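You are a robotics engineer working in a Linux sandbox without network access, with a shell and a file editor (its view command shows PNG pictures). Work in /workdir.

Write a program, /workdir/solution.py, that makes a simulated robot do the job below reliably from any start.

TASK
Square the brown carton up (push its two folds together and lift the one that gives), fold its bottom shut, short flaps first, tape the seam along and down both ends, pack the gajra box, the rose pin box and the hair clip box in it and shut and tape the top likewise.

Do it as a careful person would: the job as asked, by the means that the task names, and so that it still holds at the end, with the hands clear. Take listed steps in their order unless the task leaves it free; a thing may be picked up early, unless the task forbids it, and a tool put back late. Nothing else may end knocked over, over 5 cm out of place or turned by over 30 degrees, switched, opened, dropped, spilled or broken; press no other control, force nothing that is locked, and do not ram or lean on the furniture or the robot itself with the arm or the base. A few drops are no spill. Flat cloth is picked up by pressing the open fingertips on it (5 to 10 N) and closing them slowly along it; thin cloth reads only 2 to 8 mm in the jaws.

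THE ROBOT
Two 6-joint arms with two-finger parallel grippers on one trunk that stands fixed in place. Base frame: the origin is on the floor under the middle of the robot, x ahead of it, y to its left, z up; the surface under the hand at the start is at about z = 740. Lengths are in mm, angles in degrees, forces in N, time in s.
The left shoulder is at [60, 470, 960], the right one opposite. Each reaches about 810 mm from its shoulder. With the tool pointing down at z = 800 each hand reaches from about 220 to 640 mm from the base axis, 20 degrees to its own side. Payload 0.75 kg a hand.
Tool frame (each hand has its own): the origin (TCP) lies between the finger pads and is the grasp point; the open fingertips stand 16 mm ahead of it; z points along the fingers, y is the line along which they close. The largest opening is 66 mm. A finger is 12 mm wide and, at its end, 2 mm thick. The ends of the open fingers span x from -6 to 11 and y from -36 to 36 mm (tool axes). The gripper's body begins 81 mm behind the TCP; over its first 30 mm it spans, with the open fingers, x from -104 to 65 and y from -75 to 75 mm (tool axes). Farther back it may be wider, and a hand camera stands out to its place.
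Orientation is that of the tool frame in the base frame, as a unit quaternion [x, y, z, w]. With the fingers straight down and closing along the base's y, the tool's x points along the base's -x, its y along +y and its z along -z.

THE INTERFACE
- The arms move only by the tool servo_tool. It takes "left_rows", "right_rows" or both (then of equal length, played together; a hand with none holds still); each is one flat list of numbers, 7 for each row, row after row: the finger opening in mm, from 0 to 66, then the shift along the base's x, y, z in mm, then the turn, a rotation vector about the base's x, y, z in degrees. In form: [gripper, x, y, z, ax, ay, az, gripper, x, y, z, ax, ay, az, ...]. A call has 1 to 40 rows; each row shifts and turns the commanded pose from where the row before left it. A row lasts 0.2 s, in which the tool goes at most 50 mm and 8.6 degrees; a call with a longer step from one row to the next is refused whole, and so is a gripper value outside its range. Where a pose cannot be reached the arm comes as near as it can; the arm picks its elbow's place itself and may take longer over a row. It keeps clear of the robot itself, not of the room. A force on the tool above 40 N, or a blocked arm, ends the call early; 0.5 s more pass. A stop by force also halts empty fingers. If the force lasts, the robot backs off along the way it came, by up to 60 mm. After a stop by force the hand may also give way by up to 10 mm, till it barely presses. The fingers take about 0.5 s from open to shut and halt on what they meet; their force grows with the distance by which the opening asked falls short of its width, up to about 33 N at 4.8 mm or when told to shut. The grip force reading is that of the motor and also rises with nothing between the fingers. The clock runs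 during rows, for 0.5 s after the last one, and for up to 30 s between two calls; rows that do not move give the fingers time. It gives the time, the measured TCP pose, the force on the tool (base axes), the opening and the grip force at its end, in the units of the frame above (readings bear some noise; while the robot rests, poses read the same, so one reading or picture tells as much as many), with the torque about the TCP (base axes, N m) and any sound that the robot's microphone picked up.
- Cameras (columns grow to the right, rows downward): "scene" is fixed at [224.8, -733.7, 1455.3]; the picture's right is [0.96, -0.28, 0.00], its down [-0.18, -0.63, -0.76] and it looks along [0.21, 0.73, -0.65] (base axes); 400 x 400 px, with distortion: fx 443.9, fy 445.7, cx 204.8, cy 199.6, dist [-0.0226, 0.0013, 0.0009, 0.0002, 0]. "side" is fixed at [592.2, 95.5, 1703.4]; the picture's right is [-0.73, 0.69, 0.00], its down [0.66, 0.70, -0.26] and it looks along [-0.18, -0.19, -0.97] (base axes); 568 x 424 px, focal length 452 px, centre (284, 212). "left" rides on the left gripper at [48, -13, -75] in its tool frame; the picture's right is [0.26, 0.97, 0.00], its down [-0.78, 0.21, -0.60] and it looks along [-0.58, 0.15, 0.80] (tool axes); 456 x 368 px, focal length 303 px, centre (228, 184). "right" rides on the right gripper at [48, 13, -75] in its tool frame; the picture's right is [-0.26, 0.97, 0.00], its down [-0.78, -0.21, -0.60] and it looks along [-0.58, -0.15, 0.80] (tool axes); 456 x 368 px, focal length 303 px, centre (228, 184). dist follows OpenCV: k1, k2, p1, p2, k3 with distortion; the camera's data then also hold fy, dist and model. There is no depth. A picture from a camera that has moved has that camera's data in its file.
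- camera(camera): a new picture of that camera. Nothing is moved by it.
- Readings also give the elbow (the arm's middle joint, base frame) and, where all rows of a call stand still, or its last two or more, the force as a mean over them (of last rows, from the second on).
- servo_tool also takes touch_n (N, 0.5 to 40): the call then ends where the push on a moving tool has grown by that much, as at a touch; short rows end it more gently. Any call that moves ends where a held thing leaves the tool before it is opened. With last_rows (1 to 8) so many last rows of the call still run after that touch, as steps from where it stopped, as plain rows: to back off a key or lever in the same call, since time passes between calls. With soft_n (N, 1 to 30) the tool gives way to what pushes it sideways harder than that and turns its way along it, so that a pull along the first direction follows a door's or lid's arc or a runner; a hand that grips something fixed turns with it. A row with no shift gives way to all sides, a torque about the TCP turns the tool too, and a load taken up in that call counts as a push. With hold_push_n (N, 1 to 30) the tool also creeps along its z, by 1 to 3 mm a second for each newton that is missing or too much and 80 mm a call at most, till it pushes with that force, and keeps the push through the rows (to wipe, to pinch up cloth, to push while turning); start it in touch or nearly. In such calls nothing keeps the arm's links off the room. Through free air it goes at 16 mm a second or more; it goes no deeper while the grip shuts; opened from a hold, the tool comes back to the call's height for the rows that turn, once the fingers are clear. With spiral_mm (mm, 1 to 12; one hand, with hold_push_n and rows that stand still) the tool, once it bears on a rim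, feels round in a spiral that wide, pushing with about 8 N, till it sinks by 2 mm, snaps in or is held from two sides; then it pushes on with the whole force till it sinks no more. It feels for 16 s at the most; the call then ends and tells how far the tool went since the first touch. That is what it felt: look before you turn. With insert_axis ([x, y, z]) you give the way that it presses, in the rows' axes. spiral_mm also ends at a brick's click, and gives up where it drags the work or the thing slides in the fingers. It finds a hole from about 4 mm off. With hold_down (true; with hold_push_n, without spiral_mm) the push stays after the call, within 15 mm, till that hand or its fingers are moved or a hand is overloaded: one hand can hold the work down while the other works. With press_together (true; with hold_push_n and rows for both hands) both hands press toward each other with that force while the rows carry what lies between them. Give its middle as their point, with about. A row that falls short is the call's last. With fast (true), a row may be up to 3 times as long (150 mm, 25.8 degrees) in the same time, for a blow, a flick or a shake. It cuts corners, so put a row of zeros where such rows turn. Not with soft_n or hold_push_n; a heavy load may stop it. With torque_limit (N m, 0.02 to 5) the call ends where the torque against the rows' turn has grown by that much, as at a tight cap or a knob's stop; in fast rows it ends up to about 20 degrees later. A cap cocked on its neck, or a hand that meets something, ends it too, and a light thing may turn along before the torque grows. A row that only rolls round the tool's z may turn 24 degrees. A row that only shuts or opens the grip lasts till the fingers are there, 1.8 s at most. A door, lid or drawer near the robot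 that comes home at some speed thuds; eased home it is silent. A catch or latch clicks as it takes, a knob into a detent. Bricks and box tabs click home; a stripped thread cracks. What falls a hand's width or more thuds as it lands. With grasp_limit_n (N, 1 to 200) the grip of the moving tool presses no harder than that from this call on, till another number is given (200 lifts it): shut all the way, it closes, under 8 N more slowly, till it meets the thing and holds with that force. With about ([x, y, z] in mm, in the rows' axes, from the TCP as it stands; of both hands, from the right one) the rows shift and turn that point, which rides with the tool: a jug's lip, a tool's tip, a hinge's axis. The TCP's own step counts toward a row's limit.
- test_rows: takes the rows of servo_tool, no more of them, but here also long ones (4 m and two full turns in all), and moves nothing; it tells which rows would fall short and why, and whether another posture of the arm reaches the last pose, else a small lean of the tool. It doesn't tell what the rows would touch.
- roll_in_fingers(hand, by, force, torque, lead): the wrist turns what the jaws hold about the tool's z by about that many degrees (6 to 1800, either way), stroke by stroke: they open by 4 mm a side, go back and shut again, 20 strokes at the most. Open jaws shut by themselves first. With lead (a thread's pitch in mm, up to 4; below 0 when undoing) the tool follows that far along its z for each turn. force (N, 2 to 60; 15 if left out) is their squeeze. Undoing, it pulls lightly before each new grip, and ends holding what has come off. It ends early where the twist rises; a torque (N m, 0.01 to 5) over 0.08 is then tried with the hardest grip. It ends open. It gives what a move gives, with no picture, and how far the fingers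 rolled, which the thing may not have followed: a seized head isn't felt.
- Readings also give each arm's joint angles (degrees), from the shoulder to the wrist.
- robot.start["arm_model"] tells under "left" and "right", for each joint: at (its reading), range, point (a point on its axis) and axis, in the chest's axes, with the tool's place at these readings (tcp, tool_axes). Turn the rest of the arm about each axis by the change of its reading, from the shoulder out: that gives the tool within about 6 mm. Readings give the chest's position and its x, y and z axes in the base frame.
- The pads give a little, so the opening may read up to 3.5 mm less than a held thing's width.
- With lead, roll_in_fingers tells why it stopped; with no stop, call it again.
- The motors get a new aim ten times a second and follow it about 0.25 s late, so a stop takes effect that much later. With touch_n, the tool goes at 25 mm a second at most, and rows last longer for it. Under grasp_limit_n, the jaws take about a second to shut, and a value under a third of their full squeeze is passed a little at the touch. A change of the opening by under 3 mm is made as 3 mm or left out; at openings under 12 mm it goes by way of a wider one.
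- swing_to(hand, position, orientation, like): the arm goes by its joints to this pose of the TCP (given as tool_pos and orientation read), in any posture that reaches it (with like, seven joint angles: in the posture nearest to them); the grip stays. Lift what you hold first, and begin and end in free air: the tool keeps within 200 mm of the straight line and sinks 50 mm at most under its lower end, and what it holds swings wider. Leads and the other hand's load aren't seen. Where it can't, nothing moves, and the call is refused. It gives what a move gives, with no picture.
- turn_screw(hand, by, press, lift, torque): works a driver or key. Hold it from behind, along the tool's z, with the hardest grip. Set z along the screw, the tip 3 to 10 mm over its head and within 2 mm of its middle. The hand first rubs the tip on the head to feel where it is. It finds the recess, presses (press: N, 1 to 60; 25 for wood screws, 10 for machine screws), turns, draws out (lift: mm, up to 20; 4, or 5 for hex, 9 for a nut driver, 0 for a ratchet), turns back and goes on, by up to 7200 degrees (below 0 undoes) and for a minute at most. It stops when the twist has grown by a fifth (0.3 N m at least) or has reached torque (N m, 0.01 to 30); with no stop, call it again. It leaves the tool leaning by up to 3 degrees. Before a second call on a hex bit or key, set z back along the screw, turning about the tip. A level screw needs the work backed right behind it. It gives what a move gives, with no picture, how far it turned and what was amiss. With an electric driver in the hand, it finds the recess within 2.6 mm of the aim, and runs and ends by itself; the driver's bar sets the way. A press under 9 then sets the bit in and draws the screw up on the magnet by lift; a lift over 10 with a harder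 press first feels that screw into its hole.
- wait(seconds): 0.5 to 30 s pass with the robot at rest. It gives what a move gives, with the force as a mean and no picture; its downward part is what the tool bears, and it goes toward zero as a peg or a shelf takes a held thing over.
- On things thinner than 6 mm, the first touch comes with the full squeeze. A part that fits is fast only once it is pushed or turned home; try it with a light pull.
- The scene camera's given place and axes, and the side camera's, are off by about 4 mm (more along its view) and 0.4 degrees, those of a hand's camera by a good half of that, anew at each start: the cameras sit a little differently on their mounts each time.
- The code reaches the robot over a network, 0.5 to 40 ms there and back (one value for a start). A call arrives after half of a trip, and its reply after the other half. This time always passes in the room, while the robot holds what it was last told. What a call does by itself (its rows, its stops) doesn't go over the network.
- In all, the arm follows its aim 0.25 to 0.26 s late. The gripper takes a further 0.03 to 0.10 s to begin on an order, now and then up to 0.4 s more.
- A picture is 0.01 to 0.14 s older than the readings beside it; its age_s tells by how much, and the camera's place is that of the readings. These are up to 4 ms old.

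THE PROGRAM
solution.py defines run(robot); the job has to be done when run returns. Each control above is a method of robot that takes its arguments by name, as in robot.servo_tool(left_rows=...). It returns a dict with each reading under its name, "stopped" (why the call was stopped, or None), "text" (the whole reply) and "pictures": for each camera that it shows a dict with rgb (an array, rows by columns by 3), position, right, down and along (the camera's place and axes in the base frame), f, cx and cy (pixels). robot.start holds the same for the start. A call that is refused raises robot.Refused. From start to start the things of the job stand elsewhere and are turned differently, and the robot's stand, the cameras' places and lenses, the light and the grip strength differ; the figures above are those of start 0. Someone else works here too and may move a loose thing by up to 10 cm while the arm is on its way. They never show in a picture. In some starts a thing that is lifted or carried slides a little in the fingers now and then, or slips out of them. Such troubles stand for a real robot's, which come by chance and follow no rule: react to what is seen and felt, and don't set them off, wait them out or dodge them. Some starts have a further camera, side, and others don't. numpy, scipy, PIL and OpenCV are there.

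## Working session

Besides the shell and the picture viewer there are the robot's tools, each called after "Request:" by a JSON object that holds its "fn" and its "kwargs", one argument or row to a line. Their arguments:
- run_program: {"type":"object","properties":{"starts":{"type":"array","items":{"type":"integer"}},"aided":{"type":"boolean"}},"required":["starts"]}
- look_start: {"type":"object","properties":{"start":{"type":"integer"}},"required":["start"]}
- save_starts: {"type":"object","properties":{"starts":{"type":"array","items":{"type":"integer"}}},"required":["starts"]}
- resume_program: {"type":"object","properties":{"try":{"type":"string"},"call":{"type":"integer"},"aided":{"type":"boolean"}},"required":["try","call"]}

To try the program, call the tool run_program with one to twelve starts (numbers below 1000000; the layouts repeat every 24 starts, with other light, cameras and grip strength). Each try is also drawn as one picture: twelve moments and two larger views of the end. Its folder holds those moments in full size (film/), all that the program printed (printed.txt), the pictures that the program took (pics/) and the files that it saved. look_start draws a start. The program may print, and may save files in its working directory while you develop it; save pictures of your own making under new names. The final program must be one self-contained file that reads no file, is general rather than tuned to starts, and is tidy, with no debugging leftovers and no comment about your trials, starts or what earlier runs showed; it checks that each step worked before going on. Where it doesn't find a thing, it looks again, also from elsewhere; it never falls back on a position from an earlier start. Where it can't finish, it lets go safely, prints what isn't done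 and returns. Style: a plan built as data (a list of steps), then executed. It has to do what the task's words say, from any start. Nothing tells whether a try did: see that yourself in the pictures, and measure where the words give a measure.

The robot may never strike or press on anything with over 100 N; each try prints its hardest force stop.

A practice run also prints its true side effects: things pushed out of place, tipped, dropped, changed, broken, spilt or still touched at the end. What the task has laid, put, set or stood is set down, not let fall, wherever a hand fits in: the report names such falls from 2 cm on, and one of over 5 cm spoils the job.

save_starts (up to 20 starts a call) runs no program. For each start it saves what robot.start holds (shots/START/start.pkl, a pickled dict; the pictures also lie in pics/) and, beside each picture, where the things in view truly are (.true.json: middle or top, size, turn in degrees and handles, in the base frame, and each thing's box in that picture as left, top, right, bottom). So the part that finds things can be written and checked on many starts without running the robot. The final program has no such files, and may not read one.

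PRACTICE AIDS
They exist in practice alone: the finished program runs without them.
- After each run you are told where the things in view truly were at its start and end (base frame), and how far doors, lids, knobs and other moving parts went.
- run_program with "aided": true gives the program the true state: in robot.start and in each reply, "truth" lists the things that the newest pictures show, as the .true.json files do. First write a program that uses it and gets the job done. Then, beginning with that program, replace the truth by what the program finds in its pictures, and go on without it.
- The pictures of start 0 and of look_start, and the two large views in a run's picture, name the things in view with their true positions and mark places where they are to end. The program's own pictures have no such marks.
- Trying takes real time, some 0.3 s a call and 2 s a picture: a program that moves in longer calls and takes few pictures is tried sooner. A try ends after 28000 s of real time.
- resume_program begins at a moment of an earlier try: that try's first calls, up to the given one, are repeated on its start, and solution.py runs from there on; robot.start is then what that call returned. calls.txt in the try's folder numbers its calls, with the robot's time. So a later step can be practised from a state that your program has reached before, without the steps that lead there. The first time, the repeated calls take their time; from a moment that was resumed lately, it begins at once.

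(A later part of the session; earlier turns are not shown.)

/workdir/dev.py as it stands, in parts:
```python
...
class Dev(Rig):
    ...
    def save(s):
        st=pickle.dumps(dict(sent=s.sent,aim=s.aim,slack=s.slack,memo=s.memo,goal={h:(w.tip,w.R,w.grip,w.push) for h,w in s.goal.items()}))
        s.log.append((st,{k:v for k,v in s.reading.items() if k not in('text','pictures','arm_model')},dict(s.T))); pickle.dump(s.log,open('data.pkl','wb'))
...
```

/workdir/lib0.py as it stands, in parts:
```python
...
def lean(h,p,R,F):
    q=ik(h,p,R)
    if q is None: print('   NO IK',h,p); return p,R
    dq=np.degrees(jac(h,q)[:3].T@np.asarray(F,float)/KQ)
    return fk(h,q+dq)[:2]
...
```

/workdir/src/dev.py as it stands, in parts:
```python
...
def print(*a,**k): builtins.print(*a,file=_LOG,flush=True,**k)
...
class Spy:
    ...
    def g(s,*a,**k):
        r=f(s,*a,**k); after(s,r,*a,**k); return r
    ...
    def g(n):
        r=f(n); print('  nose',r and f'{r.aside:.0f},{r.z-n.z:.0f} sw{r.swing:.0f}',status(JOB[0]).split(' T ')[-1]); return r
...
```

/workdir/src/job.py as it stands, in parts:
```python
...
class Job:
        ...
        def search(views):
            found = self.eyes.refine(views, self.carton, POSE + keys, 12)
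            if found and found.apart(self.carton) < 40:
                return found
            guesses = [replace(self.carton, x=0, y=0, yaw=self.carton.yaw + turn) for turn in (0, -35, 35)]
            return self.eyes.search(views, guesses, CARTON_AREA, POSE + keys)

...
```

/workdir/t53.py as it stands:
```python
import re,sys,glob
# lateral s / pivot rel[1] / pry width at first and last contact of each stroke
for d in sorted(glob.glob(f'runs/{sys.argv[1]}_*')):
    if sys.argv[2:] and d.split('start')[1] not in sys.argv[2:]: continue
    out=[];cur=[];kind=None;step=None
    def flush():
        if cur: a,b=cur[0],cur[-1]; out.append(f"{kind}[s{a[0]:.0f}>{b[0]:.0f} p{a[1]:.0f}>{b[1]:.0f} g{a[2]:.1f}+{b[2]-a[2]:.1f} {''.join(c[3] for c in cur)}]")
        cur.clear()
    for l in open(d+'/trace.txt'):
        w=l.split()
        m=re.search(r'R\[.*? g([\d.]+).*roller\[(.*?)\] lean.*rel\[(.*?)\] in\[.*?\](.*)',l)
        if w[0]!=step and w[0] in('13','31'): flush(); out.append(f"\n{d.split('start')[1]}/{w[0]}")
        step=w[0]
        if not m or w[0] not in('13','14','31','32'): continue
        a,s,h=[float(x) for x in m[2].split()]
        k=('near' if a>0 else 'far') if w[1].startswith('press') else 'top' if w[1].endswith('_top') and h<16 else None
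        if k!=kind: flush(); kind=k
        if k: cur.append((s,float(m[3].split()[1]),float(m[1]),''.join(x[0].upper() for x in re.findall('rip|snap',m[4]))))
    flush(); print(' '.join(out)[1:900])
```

```bash
cd /workdir && cat > t57.py <<'E'
import re,sys,glob
# detail of build-up presses
for d in sorted(glob.glob(f'runs/{sys.argv[1]}_*')):
    if sys.argv[3:] and d.split('start')[1] not in sys.argv[3:]: continue
    out=[];n=0
    for l in open(d+'/trace.txt'):
        w=l.split()
        if w[1].startswith('press'):
            m=re.search(r'R\[.*?\] e\[(.*?)\].*? g([\d.]+).*roller\[(.*?)\] lean(-?\d+).*rel\[(.*?)\] in\[(.*?)\](.*)',l)
            if not m: continue
            a,s,h=[float(x) for x in m[3].split()]
            if not out: out=[f"{d[-2:]}/{w[0]} {'near' if a>0 else 'far '} s{s:.0f} L{m[6].split()[0]}"]
            if len(out)<9: out.append(f"{h:.0f} e{m[1].split()[2]} g{m[2]} l{m[4]} r{m[5].split()[2][:-1]}"+m[7].strip().replace('rip','R').replace('snap','S').replace(', ','')+'|')
        elif out:
            n+=1
            if n<=int(sys.argv[2]): print(' '.join(out))
            out=[]
E
python3 t57.py 128 7 69 77 62 81 78
```

```text
62/14 far  s2 L-186. -15 e-4 g22.0 l-21 r1| -16 e-3 g22.0 l-19 r-0| -20 e-3 g22.6 l-18 r-3| -24 e-4 g24.2 l-16 r-9R| -29 e-4 g25.1 l-16 r-12| -36 e-2 g25.7 l-15 r-15| -38 e3 g26.0 l-14 r-15| -48 e3 g26.4 l-14 r-16R|
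62/14 far  s-9 L-194. -7 e-4 g21.7 l-30 r1| -9 e-3 g21.7 l-27 r-0| -12 e-2 g22.0 l-26 r-1| -16 e-3 g23.2 l-24 r-6| -20 e-5 g24.2 l-24 r-10| -21 e-4 g25.4 l-23 r-14SR| -22 e1 g25.7 l-23 r-14| -29 e2 g25.7 l-23 r-15|
62/14 far  s14 L-203. -7 e-5 g21.7 l-30 r1| -6 e-4 g22.0 l-28 r-0| -10 e-3 g22.3 l-26 r-2| -15 e-3 g23.2 l-24 r-6| -17 e-4 g24.5 l-24 r-11| -18 e-4 g25.7 l-24 r-14R| -20 e1 g25.7 l-23 r-15| -29 e2 g26.0 l-23 r-16|
62/14 far  s17 L-211. -7 e-4 g21.7 l-29 r1| -6 e-3 g21.7 l-27 r-0| -12 e-4 g22.0 l-25 r-2| -14 e-4 g23.2 l-25 r-6| -16 e-3 g24.5 l-23 r-11| -16 e-3 g25.7 l-24 r-14| -18 e-2 g27.0 l-24 r-18| -20 e-2 g27.9 l-24 r-20|
62/14 far  s-7 L-183. -8 e-4 g22.0 l-29 r1| -7 e-3 g22.0 l-28 r0R| -16 e4 g23.6 l-24 r-8| -26 e5 g24.2 l-23 r-10R| -38 e4 g24.8 l-23 r-12| -44 e5 g25.4 l-22 r-14R|
62/14 far  s-11 L-189. -13 e-2 g22.0 l-29 r0| -14 e-2 g22.0 l-27 r-0| -18 e-2 g22.3 l-25 r-2| -22 e-2 g23.2 l-23 r-6| -24 e-2 g24.2 l-23 r-10| -25 e-2 g25.4 l-23 r-13R|
62/14 near s-5 L-192. -19 e-2 g21.7 l72 r0| -17 e-1 g22.3 l72 r3| -20 e1 g23.2 l71 r7R| -28 e3 g24.8 l70 r12| -36 e4 g25.1 l70 r13| -43 e4 g25.1 l69 r13R| -51 e4 g25.4 l69 r14| -56 e5 g25.4 l69 r15|
69/14 far  s2 L-189. -18 e-7 g21.9 l-37 r1| -15 e-5 g21.9 l-36 r0| -17 e-5 g21.9 l-35 r-0| -19 e-5 g21.9 l-35 r-0| -22 e-5 g21.9 l-33 r-1| -22 e-5 g22.3 l-34 r-2R| -29 e-1 g22.8 l-32 r-4| -35 e2 g23.0 l-32 r-6|
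69/14 far  s5 L-194. -13 e-5 g21.8 l-36 r-0| -8 e-3 g21.8 l-36 r0| -10 e-3 g21.8 l-36 r0| -13 e-3 g21.8 l-34 r-1| -17 e-5 g21.8 l-33 r-2| -17 e-5 g22.3 l-33 r-3R| -20 e-1 g22.6 l-33 r-4| -28 e2 g23.0 l-33 r-6|
69/14 far  s8 L-206. -12 e-6 g21.8 l-36 r0| -9 e-6 g21.8 l-36 r0R| -16 e-4 g21.8 l-34 r-1| -24 e-1 g21.8 l-33 r-1| -27 e4 g21.9 l-33 r-2| -39 e4 g22.4 l-32 r-3| -45 e4 g22.4 l-33 r-4| -57 e3 g23.0 l-31 r-7|
69/14 far  s-1 L-191. -17 e-5 g21.8 l-37 r0| -16 e-6 g21.8 l-36 r-0R| -23 e-3 g21.8 l-34 r-1| -27 e1 g21.8 l-33 r-1| -35 e3 g21.9 l-33 r-2| -45 e2 g22.3 l-33 r-3R| -52 e3 g22.4 l-33 r-4| -56 e4 g22.6 l-33 r-5|
69/14 far  s6 L-194. -14 e-5 g21.8 l-36 r0| -12 e-4 g21.8 l-35 r-0R| -18 e-1 g21.8 l-34 r-1| -26 e4 g21.9 l-32 r-2| -35 e4 g21.9 l-32 r-2| -44 e3 g22.3 l-32 r-3R| -50 e3 g22.6 l-32 r-4| -54 e3 g22.8 l-32 r-5|
69/14 far  s14 L-197. -15 e-6 g21.8 l-36 r0| -12 e-6 g21.8 l-35 r-0| -12 e-5 g21.8 l-35 r-0| -13 e-5 g21.8 l-34 r-0| -16 e-3 g21.9 l-33 r-2| -19 e-4 g22.3 l-33 r-3| -19 e-4 g22.8 l-33 r-5R| -23 e1 g23.1 l-32 r-7|
69/14 far  s-3 L-190. -15 e-5 g21.9 l-37 r1| -14 e-4 g21.9 l-36 r0| -17 e-5 g21.9 l-35 r-0| -19 e-5 g21.9 l-34 r-1| -21 e-6 g21.9 l-34 r-1| -22 e-4 g22.3 l-33 r-2| -20 e-4 g22.8 l-34 r-4R| -23 e2 g23.0 l-33 r-6|
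77/14 far  s-5 L-200. -17 e-5 g18.9 l-37 r0| -12 e-2 g18.9 l-36 r0| -17 e-3 g18.9 l-35 r-0| -21 e-3 g19.2 l-34 r-1| -22 e-4 g19.5 l-34 r-3R| -23 e0 g19.8 l-35 r-3| -28 e5 g20.1 l-34 r-5| -39 e3 g20.5 l-35 r-5|
77/14 far  s-18 L-205. -21 e-5 g18.9 l-36 r-0| -19 e-6 g18.9 l-36 r0| -18 e-5 g18.9 l-35 r0| -21 e-4 g18.9 l-34 r-0| -23 e-4 g19.2 l-34 r-2| -25 e-5 g20.1 l-33 r-4| -26 e-5 g21.1 l-33 r-7| -25 e-5 g21.7 l-34 r-9|
77/14 far  s3 L-211. -21 e-5 g18.9 l-36 r-0| -18 e-4 g19.2 l-35 r-0| -21 e-4 g19.2 l-34 r-1| -23 e-4 g19.2 l-33 r-1| -25 e-3 g19.8 l-33 r-4| -24 e-2 g21.1 l-33 r-7R| -27 e3 g21.4 l-33 r-8| -34 e4 g21.7 l-33 r-9|
77/14 far  s-4 L-190. -19 e-5 g22.0 l-37 r0| -17 e-5 g22.0 l-36 r0| -18 e-4 g22.0 l-35 r-1| -22 e-4 g22.0 l-34 r-1| -21 e-3 g22.0 l-34 r-1| -26 e-5 g22.6 l-33 r-4R| -26 e-1 g22.9 l-34 r-6| -31 e3 g23.2 l-34 r-7|
77/14 far  s-0 L-195. -18 e-5 g21.7 l-36 r-0| -19 e-5 g21.7 l-35 r-0| -20 e-5 g21.7 l-34 r-1| -20 e-4 g21.7 l-34 r-1| -23 e-4 g22.0 l-33 r-2| -25 e-3 g22.6 l-33 r-5R| -28 e0 g22.9 l-33 r-6| -32 e3 g23.2 l-33 r-7|
77/14 far  s18 L-200. -16 e-5 g21.7 l-35 r-1| -13 e-4 g21.7 l-35 r-1| -14 e-3 g21.7 l-34 r-1| -17 e-3 g21.7 l-34 r-1| -22 e-5 g22.0 l-33 r-3| -21 e-4 g22.9 l-32 r-6| -22 e-4 g23.6 l-32 r-9R| -22 e2 g23.9 l-33 r-10|
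77/14 far  s-9 L-192. -14 e-2 g21.7 l-38 r1| -16 e-2 g21.7 l-36 r-0R| -24 e-2 g21.7 l-35 r-1| -29 e1 g21.7 l-34 r-3| -37 e4 g22.0 l-33 r-5| -47 e4 g22.3 l-33 r-6| -55 e3 g22.6 l-33 r-7| -61 e5 g22.9 l-33 r-9|
78/14 far  s10 L-181. -11 e-6 g21.8 l-37 r0| -8 e-5 g21.8 l-36 r1| -9 e-4 g21.8 l-35 r-0| -11 e-4 g21.8 l-35 r-0| -13 e-4 g21.8 l-34 r-1R| -13 e2 g22.0 l-34 r-0| -23 e5 g22.0 l-33 r-1R| -33 e5 g22.0 l-33 r-1|
78/14 far  s9 L-182. -14 e-5 g22.0 l-35 r-1| -11 e-4 g22.0 l-35 r-1| -11 e-3 g22.0 l-35 r-1R|
78/14 near s-3 L-185. -15 e-3 g21.8 l73 r-1| -15 e-1 g21.8 l72 r0| -21 e-1 g22.0 l70 r2R| -24 e2 g22.2 l70 r3| -34 e2 g22.5 l70 r4| -41 e4 g22.5 l69 r5| -53 e4 g23.0 l68 r6R| -59 e2 g23.2 l68 r7|
78/14 near s13 L-183. -11 e-2 g21.8 l73 r0| -12 e-1 g21.8 l72 r-0| -15 e0 g21.8 l71 r1| -17 e1 g22.0 l70 r2R| -25 e1 g22.2 l70 r3R| -30 e3 g22.5 l70 r4| -39 e3 g22.5 l69 r5| -44 e4 g22.8 l69 r6R|
78/32 far  s1 L-180. -14 e-4 g21.8 l-21 r1| -13 e-3 g21.8 l-20 r1| -14 e-4 g21.8 l-20 r1| -15 e-4 g21.8 l-18 r-1| -16 e-2 g22.2 l-18 r-3R| -17 e5 g22.5 l-18 r-4| -29 e5 g22.8 l-18 r-5R| -36 e4 g23.0 l-18 r-6|
78/32 far  s-0 L-183. -20 e-5 g21.8 l-20 r-0| -16 e-3 g21.8 l-19 r-0| -17 e-3 g21.8 l-19 r-0| -18 e-3 g22.0 l-18 r-1| -19 e-2 g22.5 l-18 r-3R|
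78/32 near s7 L-187. -13 e-6 g21.8 l55 r-0| -12 e-3 g22.0 l53 r1| -14 e-2 g22.5 l52 r3R| -30 e-2 g24.2 l48 r11| -35 e-1 g24.8 l48 r13| -40 e0 g25.0 l48 r15| -46 e2 g25.0 l48 r14R| -51 e3 g25.0 l49 r14SR|
81/14 far  s3 L-188. -14 e-7 g21.8 l-37 r1| -12 e-5 g21.8 l-36 r0| -14 e-5 g22.0 l-34 r-1| -19 e-6 g22.0 l-33 r-1R| -18 e1 g22.0 l-33 r-1R| -30 e1 g22.0 l-32 r-2| -40 e1 g22.2 l-31 r-3R|
81/14 far  s-2 L-189. -19 e-5 g22.0 l-35 r-1| -17 e-6 g22.0 l-34 r-1| -18 e-6 g22.0 l-34 r-1R|
81/14 near s9 L-185. -13 e-5 g21.8 l73 r0| -12 e-3 g21.8 l71 r1R| -18 e2 g22.0 l70 r3| -29 e0 g22.2 l70 r5R| -33 e1 g22.4 l70 r5| -45 e-2 g22.9 l69 r6R|
81/32 far  s-5 L-185. -14 e-6 g22.0 l-14 r2| -11 e-4 g21.8 l-11 r1| -13 e-5 g21.8 l-10 r0| -14 e-4 g22.4 l-10 r-3R| -15 e3 g22.9 l-10 r-5| -25 e3 g23.1 l-10 r-6R| -35 e1 g23.8 l-10 r-8| -41 e2 g24.0 l-9 r-10R|
81/32 far  s-5 L-189. -22 e-7 g21.8 l-11 r-1| -17 e-5 g21.8 l-10 r-0| -18 e-5 g21.8 l-10 r-1| -18 e-4 g22.2 l-10 r-3R|
81/32 near s12 L-188. -14 e-3 g21.8 l54 r1| -20 e-5 g21.8 l52 r2| -27 e-8 g23.1 l49 r7R| -28 e0 g25.1 l47 r14| -36 e1 g25.3 l48 r14| -45 e1 g25.3 l48 r15R| -51 e1 g25.3 l48 r15SR| -56 e1 g25.3 l48 r15R|
81/32 near s25 L-192. -20 e-4 g22.0 l50 r3| -19 e-4 g22.0 l50 r3| -21 e-5 g23.1 l49 r8| -24 e-6 g24.2 l48 r12| -25 e-4 g25.1 l47 r15R| -25 e1 g25.3 l48 r15| -36 e1 g25.3 l48 r15| -44 e0 g25.3 l48 r16R|
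```

```bash
cd /workdir && cat dry2.py; grep -n -E "^GUN_WEIGHT|^ROLLER|def gun_axes" -A3 src/*.py | head -30; grep -n -E "!!|STOP|HEARD|== (26|3[0-4])" runs/128_start81/log.txt | cut -c1-220 | tail -30
```

```text
#!/usr/bin/env python3
"""dry2.py [layouts...] [last=N]: kinematic dry run of the plan with perfect vision"""
import sys,pickle,glob,time,traceback,lay
exec(''.join(open(f'src/{f}.py').read() for f in('head','core','shapes','eyes','moves','job','main')).replace('rest=3) > 4:','rest=3) > -99:'))
np.set_printoptions(precision=0,suppress=True,linewidth=200)
TAB={0:(208,224,602,-186),1:(250,175,652,-228),2:(255,270,637,-227),3:(208,224,602,-180),4:(208,220,566,-183),5:(255,118,651,-280),6:(252,271,642,-135),7:(255,272,619,-130),8:(208,224,596,-180),9:(250,224,622,-145),10:(254,273,650,-125),11:(255,221,638,-153),12:(255,272,649,-130),13:(250,266,650,-120),14:(206,224,538,-96),15:(254,271,635,-196),16:(208,273,598,-135),17:(303,219,678,-230),18:(250,220,616,-110),19:(253,270,597,-108),20:(255,268,637,-135),21:(250,267,622,-60),22:(206,222,606,-183),23:(255,272,656,-155)}
OPT={k:eval(v) for k,v in(a.split('=') for a in sys.argv[1:] if '=' in a)}
NOTE=[]; V=OPT.get('v',0)
class Bot:
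    def __init__(s,d): s.start=pickle.load(open(f'shots/{d}/start.pkl','rb'))
class DryRig(Rig):
    held=3.5
    def pose(s,h): return (s.goal[h].tip,s.goal[h].R) if h in s.goal else Rig.pose(s,h)
    def angles(s,h): return s.q[h] if h in s.q else Rig.angles(s,h)
    def width(s,h): return max(s.goal[h].grip,s.held)
    def squeeze(s,h): return 22
    def force(s,h): return -s.goal[h].push
    def move(s,step=30,turn=6,rest=0,free=False,options=None,**paths):
        for h,ws in paths.items():
            ws=ws if isinstance(ws,list) else [ws]; m=margin(h,[s.goal[h]]+ws,s.q[h]); q0=s.q[h]
            for w in s.subdivide({h:ws},step,turn): s.command(h,w[h]); last=w[h]
            s.goal[h]=last
            if not free: s.lastmove=last.tip
            fr=[f for f in traceback.extract_stack() if f.name not in('must','move','go','glide','rest','shift','grip','pinch','release','back_off','roll')][-1]
            if m<OPT.get('m',0): NOTE.append(f'{fr.name}:{h[0]}{"~" if free else ""}{m:.0f}'+(f' {q0}->{s.q[h]}' if V else ''))
            c=clearance(ws,JOB.obstacles(JOB.carton,*JOB.boxes.values(),JOB.gun)[1:],66)
            if c<0: NOTE.append(f'{fr.name}:{h[0]} hits {c:.0f}')
        return True
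    def swing(s,h,q,push=0): s.q[h]=q; s.goal[h]=Way(*chain(h,q)[:2],s.goal[h].grip)
_route=route
def route(hand,first,last,blocks,opening,load=None):
    st=_route(hand,first,last,blocks,opening,load); c=clearance([Way(*chain(hand,q)[:2]) for q in joint_path(hand,st)],blocks,opening,load)
    if c<0: NOTE.append(f'{[f for f in traceback.extract_stack() if f.name not in("route","go","rest")][-1].name}:{hand[0]} route {c:.0f} {[(b.centre.round() if hasattr(b,"centre") else i) for i,b in enumerate(blocks) if clearance([Way(*chain(hand,q)[:2]) for q in joint_path(hand,st)],[b],opening,load)<0]} {first.round()} {last.round()}')
    return st
class DryJob(Job):
    def find_box(s,n,*a): s.rig.held=BOXES[n][1]; return s.boxes[n]
    def find_gun(s,*a): s.rig.held=21; return s.gun
    def pinch(s,h,surely=1): s.rig.held=3.5; Job.pinch(s,h)
    def confirm(s,t): pass
    def look_at_wall(s,side,turn):
        for t in (turn,-50 if side=='far' else 50):
            r=Job.look_at_wall(s,side,t)
            if not r or V: NOTE.append(f"{side} {s.rig.q['right'] if r else None} {(s.rig.goal['right'].R@SIGHT['right']*100)}")
        return []
    def find_flaps(s): return s.carton
    def take_box(s,h,n,c): s.rig.held=BOXES[n][1]; return Job.take_box(s,h,n,c)
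    def find_carton(s,*k,**ch):
        if s.carton.stance=='lying' and s.carton.shear==55: s.carton.shear=OPT.get('sh',48)
        return s.carton
    def roll_top(s,*a): Job.roll_top(s,*a); return 19
    def roll_wall(s,*a,**k):
        s.rig.rips=lambda:1; Job.roll_wall(s,*a,**k); s.rig.rips=lambda:19
        if OPT.get('w') and not k: NOTE.append(str(s.lastpose))
        return 9
    def roll(s,*p,**k): Job.roll(s,*p,**k); s.lastpose=(p[-1][2],k.get('swing'))
    def calibrate(s):
        near = sorted(s.boxes.values(), key=lambda box: box.x)[:2]
        targets = {"left": (near[0].at() + near[1].at() + s.carton.at(-120)) / 3, "right": s.carton.at(-30)}
        for h in HANDS: s.look_round(h,targets[h])
    def pull_closer(s,b):
        Job.pull_closer(s,b); NOTE.append('pull'); b.x,b.y,_=s.rig.lastmove
def dry(n):
    global JOB
    T=lay.layout(n); job=JOB=DryJob(Bot(n)); job.rig=job.eyes.rig=DryRig(job.rig.robot); job.rig.rips=lambda:19
    job.eyes.close_look=lambda h,t:t; job.eyes.views=lambda:[]; job.eyes.view=lambda c:None; job.eyes.sight_along=lambda c:(lambda n:replace(n,swing=OPT.get('sw',0)*(n.z>c.top()+40),aside=3.3*OPT.get('sw',0)*(n.z>c.top()+40)))
    job.front,job.edge,lx,ly=TAB[n]; job.leaflet=Leaflet(lx,ly,0)
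    for b in BOXES: job.boxes[b]=Box(*T[b]['centre'][:2],T[b]['yaw'],b,BOXES[b])
    g=T.get('red tape gun'); job.gun=Gun(*g['centre'][:2],g['yaw']) if g else Gun(job.front+200,job.edge-690,2)
    t=T['brown carton left wall']; u=np.cross(Z,-vec(*t['axis'])); c=vec(*t['pivot'])-u*30; job.carton=Carton(c[0],c[1],wrap(azimuth(u)+90,180)-90)
    job.furniture=[Block((job.front+400,job.edge-600,TABLE-50),np.eye(3),(800,1200,100)),Block((20,0,780),np.eye(3),(320,1200,120))]
    job.rest()
    t0=time.time(); out=[]
    for i,(step,*args) in list(enumerate(s for _,st in PLAN for s in st))[1:OPT.get('last',99)+1]:
        NOTE.clear(); t1=time.time()
        try: getattr(job,step.__name__)(*args)
        except Exception as e:
            out.append(f'{i} FAIL {e!r}'); 
            if not isinstance(e,Trouble): traceback.print_exc()
            break
        if time.time()-t1>8: NOTE.append(f'{time.time()-t1:.0f}s')
        if NOTE and i>=OPT.get('first',0): out.append(f'{i} '+', '.join(NOTE))
    print(f'L{n} ({time.time()-t0:.0f}s)',' | '.join(out),flush=True)
if __name__=='__main__':
    from multiprocessing import Pool
    Pool(2).map(dry,[int(a) for a in sys.argv[1:] if '=' not in a] or range(24),1)
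src/moves.py:118:def gun_axes(t, lean):
src/moves.py-119-    """The axes of the gun hanging nose down, leaning toward the direction t in which it travels."""
src/moves.py-120-    nose, flank = -Z * cos(lean) - t * sin(lean), np.cross(Z, t)
src/moves.py-121-    return np.column_stack([nose, np.cross(flank, nose), flank])
--
src/shapes.py:7:GUN_WEIGHT, ROLLER = Z * 3.3, 12.0
src/shapes.py-8-SIDES, SHORT = ("near", "right", "far", "left"), ("near", "far")
src/shapes.py-9-SIGNS = np.array([(1, 1), (1, -1), (-1, -1), (-1, 1)])
src/shapes.py-10-
11:   STOPPED stopped in row 6 (left hand): the held thing left the tool; the commanded pose is now the measured one
12:!! TROUBLE ['clear_table:1379', 'take_box:1335', 'must:1076']
47:== 26 fetch_gun  [953|424] T 370,-238,162 sh90 f0,-0,-0,-65
51:== 30 shut_long_flaps  [1063|472] T 380,-24,162 sh90 f74,-1,73,-10
52:== 31 tack_seam  [1117|496] L[303 -1 841] e[-1 0 -1] F[1 0 18] g65.8 T 376,-22,163 sh90 f90,90,90,90
56:== 32 tape_seam  [1187|532] L[393 28 843] e[-2 2 1] F[0 0 25] g49.9 lag46 R[570 -67 1092] e[3 -1 3] F[-4 -2 -4] g22.0 lag30 T 374,-20,162 sh90 f90,90,90,90 roller[-144. -3. 78.] lean-6 sw1 tw-0 rel[-0. -0. 1.] in[-184
65:!! TROUBLE ['tape_seam:1968', 'until_taped:1939']
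68:   HEARD thud
69:   STOPPED stopped in row 29 (right hand): the held thing left the tool; the commanded pose is now the measured one
72:== 26 fetch_gun  [1345|629] T 374,-20,162 sh90 f90,90,90,90 roller[ 16. -180. -62.] lean155 sw86 tw-4 rel[-75. 158. 2.] in[-178. 73. -278.]
73:   STOPPED stopped in row 12 (right hand): the force on the tool passed its limit at 59 N (the readings are from after th
74:!! TROUBLE ['fetch_gun:1765', 'handle_gun:1724', 'must:1076']
77:== 26 fetch_gun  [1373|640] T 374,-20,162 sh90 f90,90,90,90 roller[ 16. -180. -65.] lean145 sw87 tw-3 rel[-75. 160. 2.] in[-183. 68. -280.]
78:   STOPPED stopped in row 12 (right hand): the force on the tool passed its limit at 51 N (the readings are from after th
79:!! TROUBLE ['fetch_gun:1765', 'handle_gun:1724', 'must:1076']
82:== 26 fetch_gun  [1407|651] T 374,-20,162 sh90 f90,90,90,90 roller[ 17. -180. -62.] lean159 sw86 tw-3 rel[-75. 159. 2.] in[-178. 70. -280.]
83:   STOPPED stopped in row 12 (right hand): the force on the tool passed its limit at 53 N (the readings are from after th
84:!! TROUBLE ['fetch_gun:1765', 'handle_gun:1724', 'must:1076']
87:== 26 fetch_gun  [1440|662] T 374,-20,162 sh90 f90,90,90,90 roller[ 17. -180. -58.] lean152 sw87 tw3 rel[-77. 162. -7.] in[-180. 37. -281.]
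88:   STOPPED stopped in row 12 (right hand): the force on the tool passed its limit at 57 N (the readings are from after th
89:!! TROUBLE ['fetch_gun:1765', 'handle_gun:1724', 'must:1076']
91:!! FAILED RuntimeError('stopped in row 12 (right hand): the force on the tool passed its limit at 57 N (the readings are from after the stop)') ['run:2390', 'execute:2201', 'f:2383']
```

```bash
cd /workdir && for r in 124 126 128; do python3 t53.py $r; done | grep -o "top\[[^]]*\]" | awk '{split($1,a,">"); s=substr(a[1],6); ok=($4 ~ /R/)?1:0; n[s]++; k[s]+=ok} END{for(s=-30;s<=30;s++) if(n[s]) printf "%d:%d/%d ", s,k[s],n[s]; print ""}'; for r in 124 126 128; do python3 t53.py $r; done | grep -o -E "(far|near)\[[^]]*\]" | sed 's/near/far/' | awk '{split($1,a,">"); s=substr(a[1],6); ok=($4 ~ /R/)?1:0; n[s]++; k[s]+=ok} END{for(s=-30;s<=35;s++) if(n[s]) printf "%d:%d/%d ", s,k[s],n[s]; print ""}'; grep -E "^14 roll<roll_top" runs/128_start69/trace.txt | head -6 | cut -c1-250; grep -E "^13 roll<roll_top" runs/128_start69/trace.txt | head -6 | cut -c1-250
```

```text
-30:0/2 -28:0/1 -27:0/1 -23:0/2 -21:0/1 -19:0/1 -16:0/1 -15:0/1 -14:1/2 -12:1/2 -11:0/1 -10:2/3 -9:1/1 -8:3/3 -7:3/3 -6:4/4 -5:7/7 -4:3/3 -3:1/1 -2:10/10 -1:12/12 0:2/2 1:14/14 2:20/20 3:9/9 4:11/11 5:5/5 6:6/6 7:5/5 8:2/2 9:1/1 11:1/1 12:1/1 13:1/1 15:0/2 16:1/2 20:1/1 21:1/3 23:0/2 25:0/2 26:0/3 27:0/2 29:0/1 
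-30:0/2 -26:0/1 -25:0/2 -23:0/1 -21:0/1 -20:0/1 -18:0/4 -15:1/2 -14:2/3 -13:1/1 -12:3/3 -11:2/2 -10:1/2 -9:5/5 -8:6/6 -7:5/5 -6:2/2 -5:15/15 -4:13/13 -3:6/6 -2:16/16 -1:7/7 0:5/6 1:10/10 2:14/15 3:11/13 4:8/9 5:2/2 6:14/14 7:4/4 8:4/4 9:6/6 10:6/6 11:3/3 12:7/7 13:3/3 14:5/6 15:2/2 16:3/3 17:1/2 18:2/2 19:1/1 20:1/1 21:1/1 22:1/1 25:1/1 26:0/1 27:0/1 29:0/1 31:0/1 
14 roll<roll_top [536|238] L[382 31 910] e[-3 0 5] F[0 0 30] g50.0 lag32 R[426 -29 1125] e[3 0 -3] F[4 2 -5] g21.8 lag28 T 364,-20,159 sh88 f90,90,90,90 roller[-67. -12. 23.] lean11 sw-1 tw-2 rel[1. -5. 0.] in[-195. 33. -24.]  
14 roll<roll_top [537|239] L[382 31 910] e[-3 0 5] F[-1 0 29] g50.0 lag32 R[423 -28 1113] e[0 0 8] F[1 0 11] g21.8 T 364,-20,159 sh88 f90,90,90,90 roller[-71. -10. 12.] lean13 sw-0 tw-0 rel[-1. -4. 0.] in[-195. 32. -23.]  
14 roll<roll_top [538|240] L[382 31 910] e[-3 0 5] F[0 0 30] g50.0 lag32 R[424 -29 1112] e[1 0 2] F[0 0 4] g21.8 T 364,-20,159 sh88 f90,90,90,90 roller[-69. -13. 12.] lean12 sw-0 tw-2 rel[2. -4. 0.] in[-194. 33. -24.]  
14 roll<roll_top [539|241] L[382 31 910] e[-3 0 5] F[0 -1 29] g50.0 lag32 R[424 -29 1113] e[1 0 1] F[0 0 4] g21.8 T 364,-20,159 sh88 f90,90,90,90 roller[-70. -13. 12.] lean13 sw-1 tw-1 rel[1. -4. 0.] in[-195. 33. -23.]  
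14 roll<roll_top [541|242] L[382 31 910] e[-3 0 5] F[0 -1 29] g50.0 lag32 R[461 -44 1126] e[5 -2 0] F[-4 -2 -5] g21.8 lag26 T 364,-20,159 sh88 f90,90,90,90 roller[-70. -11. 27.] lean1 sw-0 tw0 rel[-0. -5. 0.] in[-195. 32. -24.]  
14 roll<roll_top [567|258] L[382 31 910] e[-3 0 5] F[-1 0 29] g50.0 lag32 R[420 -43 1132] e[4 -1 -5] F[4 2 -4] g21.8 lag28 T 364,-20,159 sh88 f90,90,90,90 roller[-73. -33. 21.] lean12 sw-2 tw-1 rel[0. -4. -0.] in[-205. 32. -24.]  
13 roll<roll_top [482|204] L[295 -1 908] e[-2 -2 2] F[0 -2 22] g65.6 lag27 R[380 0 1129] e[4 -2 -4] F[3 2 -4] g21.9 lag27 T 368,-23,160 sh88 f90,89,90,90 roller[-11. 4. 32.] lean12 sw0 tw-1 rel[-1. -6. 0.] in[-190. 32. -23.]  
13 roll<roll_top [484|205] L[295 -1 908] e[-2 -2 2] F[0 -2 19] g66.0 lag27 R[378 0 1108] e[2 -2 0] F[1 -1 6] g21.9 T 368,-23,160 sh88 f90,90,90,90 roller[-12. 2. 12.] lean12 sw-0 tw-0 rel[-2. -5. 0.] in[-190. 32. -23.] rip 
13 roll<roll_top [485|206] L[295 -1 908] e[-2 -2 2] F[0 -2 19] g66.0 lag27 R[378 0 1108] e[2 -2 0] F[0 0 6] g21.9 T 368,-23,160 sh88 f90,90,90,90 roller[-12. 2. 12.] lean12 sw-0 tw-0 rel[-2. -5. 1.] in[-190. 32. -23.]  
13 roll<roll_top [486|207] L[295 -1 908] e[-2 -2 2] F[0 -2 20] g66.0 lag27 R[378 0 1108] e[2 -2 0] F[1 -1 6] g21.9 T 368,-23,160 sh88 f90,90,90,90 roller[-12. 2. 12.] lean12 sw-0 tw-0 rel[-2. -5. 1.] in[-190. 32. -23.]  
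13 roll<roll_top [489|208] L[295 -1 908] e[-2 -2 2] F[-1 -2 21] g66.0 lag27 R[439 -22 1104] e[9 -6 -2] F[-2 -1 2] g22.1 T 368,-23,160 sh88 f90,90,90,90 roller[-27. -1. 12.] lean-2 sw-1 tw0 rel[-1. -4. 3.] in[-191. 31. -23.] rip 
13 roll<roll_top [490|209] L[295 -1 908] e[-2 -2 2] F[-1 -3 20] g66.0 lag27 R[458 -28 1102] e[9 -6 -3] F[-2 -1 2] g22.6 T 368,-23,160 sh88 f90,90,90,90 roller[-41. -5. 12.] lean-4 sw-2 tw-1 rel[0. -4. 5.] in[-190. 31. -23.] rip 
```

```bash
cd /workdir && sed -n 660,690p src/job.py; sed -n 66,90p runs/128_start81/log.txt | cut -c1-330; grep -E "^26" runs/128_start81/trace.txt | head -8 | cut -c1-260; ls runs/128_start81/pics | tail -8; grep -n "HANDLE_GRIPS =" -A4 src/*.py; grep -n "def handle_grip" -A10 src/moves.py; grep -n "furniture" src/job.py | head
```

```text
    def is_taped(self):
        return self.taped >= set(self.carton.tape())

    def free_spot(self):
        """The middle of the table's bare part."""
        return vec(self.front + 185, min(self.edge - 525, -305), TABLE)

    def handle_gun(self, gun, options):
        """Grips the fallen gun and moves it, by the easiest of (cost, grip, first part, second part) options."""
        def approach(way):
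            return way.shifted(-way.R[:, 2] * 70, way.grip)

        def rated(cost, way, first, second):
            ways = [approach(way), way, *first]
            cost -= 4 * min(clearance(ways, [plate, *self.leaflet.blocks()]) - 10, 0)
            cost -= min(margin("right", [approach(second[-1])]), 0) / 2
            return cost, ways, (way, first, second)

        plate = self.furniture[1]
        options = [rated(*option) for option in options]
        way, first, second = self.pick("right", options, "the fallen gun", gun, plate, self.leaflet)
        self.go("right", approach(way))
        self.must(right=way, step=6, rest=1)
        self.rig.move(right=way.shifted(0, 0), rest=7, options={"grasp_limit_n": 20})
        if self.rig.width("right") > 14:
            self.must(right=first, step=12, turn=4)
            self.glide("right", [joints("right", second[0].tip, second[0].R)], 0, GUN_WEIGHT)
            self.must(right=second, step=10, turn=4, rest=2)
        self.release("right", 60)
        self.back_off("right", 80)
        self.rest("right")
   [1316|618] L[393 28 843] e[-2 2 1] F[0 0 26] g49.9 lag46 R[126 110 1004] e[-1 3 -5] F[0 0 -7] g23.3 lag36 T 374,-20,162 sh90 f90,90,90,90 roller[168. 48. -1.] lean42 sw9 tw-14 rel[ 1. -20. 10.] in[-197. 36. -24.]
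Trying to shut and tape the top: the tape does not stick to the near wall.
   HEARD thud
   STOPPED stopped in row 29 (right hand): the held thing left the tool; the commanded pose is now the measured one
The right hand did not get clear: stopped in row 29 (right hand): the held thing left the tool.
   margin right [ 418. -311. 1180.] [ 24. -15. 128.   0. -21.  -1.] -> [ 24. -34. 135.   0. -11.  -1.] -1
== 26 fetch_gun  [1345|629] T 374,-20,162 sh90 f90,90,90,90 roller[ 16. -180. -62.] lean155 sw86 tw-4 rel[-75. 158. 2.] in[-178. 73. -278.]
   STOPPED stopped in row 12 (right hand): the force on the tool passed its limit at 59 N (the readings are from after th
!! TROUBLE ['fetch_gun:1765', 'handle_gun:1724', 'must:1076']
   [1360|634] R[255 -447 773] e[0 0 0] F[-2 -1 1] g60.1 T 374,-20,162 sh90 f90,90,90,90 roller[ 27. -184. -66.] lean-143 sw85 tw-8 rel[-145. 13. -64.] in[-261. 36. -16.]
Trying to shut and tape the top: stopped in row 12 (right hand): the force on the tool passed its limit at 59 N (the readings are from after the stop).
== 26 fetch_gun  [1373|640] T 374,-20,162 sh90 f90,90,90,90 roller[ 16. -180. -65.] lean145 sw87 tw-3 rel[-75. 160. 2.] in[-183. 68. -280.]
   STOPPED stopped in row 12 (right hand): the force on the tool passed its limit at 51 N (the readings are from after th
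!! TROUBLE ['fetch_gun:1765', 'handle_gun:1724', 'must:1076']
   [1394|645] R[258 -443 772] e[0 0 0] F[0 0 4] g60.1 T 374,-20,162 sh90 f90,90,90,90 roller[ 27. -184. -66.] lean-143 sw85 tw-8 rel[-145. 12. -64.] in[-256. 37. -15.]
Trying to shut and tape the top: stopped in row 12 (right hand): the force on the tool passed its limit at 51 N (the readings are from after the stop).
== 26 fetch_gun  [1407|651] T 374,-20,162 sh90 f90,90,90,90 roller[ 17. -180. -62.] lean159 sw86 tw-3 rel[-75. 159. 2.] in[-178. 70. -280.]
   STOPPED stopped in row 12 (right hand): the force on the tool passed its limit at 53 N (the readings are from after th
!! TROUBLE ['fetch_gun:1765', 'handle_gun:1724', 'must:1076']
   [1427|656] R[256 -448 771] e[0 0 0] F[-1 1 6] g60.1 T 374,-20,162 sh90 f90,90,90,90 roller[ 27. -184. -66.] lean-143 sw85 tw-8 rel[-146. 13. -63.] in[-261. 37. -14.]
Trying to shut and tape the top: stopped in row 12 (right hand): the force on the tool passed its limit at 53 N (the readings are from after the stop).
== 26 fetch_gun  [1440|662] T 374,-20,162 sh90 f90,90,90,90 roller[ 17. -180. -58.] lean152 sw87 tw3 rel[-77. 162. -7.] in[-180. 37. -281.]
   STOPPED stopped in row 12 (right hand): the force on the tool passed its limit at 57 N (the readings are from after th
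!! TROUBLE ['fetch_gun:1765', 'handle_gun:1724', 'must:1076']
   [1460|667] R[256 -447 772] e[0 0 0] F[-1 -1 0] g60.1 T 374,-20,162 sh90 f90,90,90,90 roller[ 27. -184. -66.] lean-143 sw85 tw-8 rel[-146. 13. -64.] in[-260. 37. -15.]
26 glide<go [1357|632] R[267 -420 803] e[-2 0 0] F[0 0 1] g60.1 T 374,-20,162 sh90 f90,90,90,90 roller[ 26. -183. -67.] lean-143 sw86 tw-8 rel[-144. 12. -65.] in[-230. 45. -43.]  
26 handle_gun<fetch_gun [1360|633] R[255 -447 773] e[0 0 0] F[-2 -1 1] g60.1 T 374,-20,162 sh90 f90,90,90,90 roller[ 26. -183. -66.] lean-146 sw85 tw-8 rel[-145. 13. -64.] in[-261. 37. -16.]  stopped in row 12 (right hand): the force on the tool passed
26 release<withdraw [1361|635] R[255 -447 773] e[0 0 0] F[-1 0 2] g66.0 T 374,-20,162 sh90 f90,90,90,90 roller[ 27. -184. -66.] lean-143 sw85 tw-8 rel[-145. 13. -64.] in[-261. 36. -16.]  
26 withdraw<let_go [1363|636] R[284 -397 857] e[1 1 -2] F[0 0 -2] g66.0 T 374,-20,162 sh90 f90,90,90,90 roller[ 27. -184. -67.] lean-139 sw86 tw-8 rel[-145. 13. -64.] in[-200. 62. -93.]  
26 glide<go [1369|637] T 374,-20,162 sh90 f90,90,90,90 roller[ 16. -180. -58.] lean152 sw87 tw3 rel[-76. 162. -7.] in[-180. 37. -279.]  
26 release<withdraw [1370|638] T 374,-20,162 sh90 f90,90,90,90 roller[ 16. -180. -58.] lean152 sw87 tw3 rel[-76. 162. -7.] in[-180. 37. -279.]  
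26 release<withdraw [1371|639] T 374,-20,162 sh90 f90,90,90,90 roller[ 16. -180. -65.] lean145 sw87 tw-3 rel[-75. 160. 2.] in[-183. 68. -280.]  
26 release<withdraw [1373|640] T 374,-20,162 sh90 f90,90,90,90 roller[ 16. -180. -65.] lean145 sw87 tw-3 rel[-75. 160. 2.] in[-183. 68. -280.]  
696_scene.json
696_scene.png
699_scene.json
699_scene.png
700_side.json
700_side.png
701_scene.json
701_scene.png
src/job.py:5:HANDLE_GRIPS = [(abs(tilt) / 12 + abs(side) / 4, roll, tilt, side)
src/job.py-6-                for roll, tilt, side in product((0, 180), (0, 25, -25, 45, -45), range(-45, 46, 15))]
src/job.py-7-CARTON_AREA, BOX_AREA = ((230, 600), (-450, 130)), ((190, 800), (-600, 330))
src/job.py-8-
src/job.py-9-
104:def handle_grip(pad, yaw, roll, tilt, side=0):
105-    """The fingertips' pose that puts the pads at a place on the fallen gun's handle."""
106-    R = rot(az(yaw), side) @ leaning(az(yaw), tilt) @ rot(Z, roll)
107-    return Way(pad + R[:, 2] * 20, R, 60)
108-
109-
110-def with_gun(way):
111-    """The nearest waypoint that the right arm reaches while it carries the gun."""
112-    wrist = way.tip - way.R[:, 2] * HAND - SHOULDER["right"]
113-    out, roll = np.hypot(*wrist[:2]), joints("right", way.tip, way.R)[5]
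114-    shift = np.clip(out, 280, np.sqrt(575**2 - wrist[2]**2)) - out
16:        self.boxes, self.packed, self.furniture = {}, [], []
24:        things = [*self.furniture, self.carton, self.gun, self.leaflet, *self.boxes.values()]
174:        self.furniture = [Block((self.front + 400, self.edge - 600, TABLE - 50), np.eye(3), (800, 1200, 100)),
678:        plate = self.furniture[1]
786:        room = clearance(ways, self.furniture + self.leaflet.blocks(), load=in_hand(gun, gun_grip(gun)))
```

```bash
cd /workdir && ls runs/128_start81/pics/*.png | tail -12 | tr '\n' ' '; python3 - <<'E'
from PIL import Image
a=Image.open('runs/128_start81/pics/700_side.png'); b=Image.open('runs/128_start81/pics/701_scene.png')
a=a.crop((130,60,400,330)).resize((810,810),Image.LANCZOS); b=b.crop((40,130,310,400)).resize((810,810),Image.LANCZOS)
m=Image.new('RGB',(1620,810)); m.paste(a,(0,0)); m.paste(b,(810,0)); m.save('m.png')
E
sed -n 170,178p src/job.py; head -3 runs/128_start81/log.txt | cut -c1-200
```

```text
runs/128_start81/pics/666_scene.png runs/128_start81/pics/673_side.png runs/128_start81/pics/674_scene.png runs/128_start81/pics/677_scene.png runs/128_start81/pics/684_side.png runs/128_start81/pics/685_scene.png runs/128_start81/pics/688_scene.png runs/128_start81/pics/695_side.png runs/128_start81/pics/696_scene.png runs/128_start81/pics/699_scene.png runs/128_start81/pics/700_side.png runs/128_start81/pics/701_scene.png         leftmost = max(self.find_box(name, views).y for name in BOXES)
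        things = (self.carton, self.gun, *self.boxes.values())
        self.edge = eyes.find_edge(views, 90, np.arange(leftmost + 20, 360, 2), np.arange(-760, -320, 5), things[:1])
        self.front = -eyes.find_edge(views, 180, np.arange(-350, -198, 2), np.arange(20, 760, 5) - self.edge, things, 5)
        self.furniture = [Block((self.front + 400, self.edge - 600, TABLE - 50), np.eye(3), (800, 1200, 100)),
                          Block((20, 0, 780), np.eye(3), (320, 1200, 120))]
        next_table = [quad(vec(self.front + x, self.edge - y, TABLE), X * 50, Y * 50)
                      for x, y in product(range(50, 600, 100), (860, 960, 1060))]
        eyes.set_decoys(views, self.leaflet.faces(), next_table)
== 0 survey  [0|0] L[333 119 1007] e[0 0 0] F[0 -1 0] g66.0 R[369 -193 992] e[0 0 0] F[-1 0 0] g66.0
  box gajra 374,167,187 err -10,5,0
  box hair  619,156,-68 err -7,5,0
```

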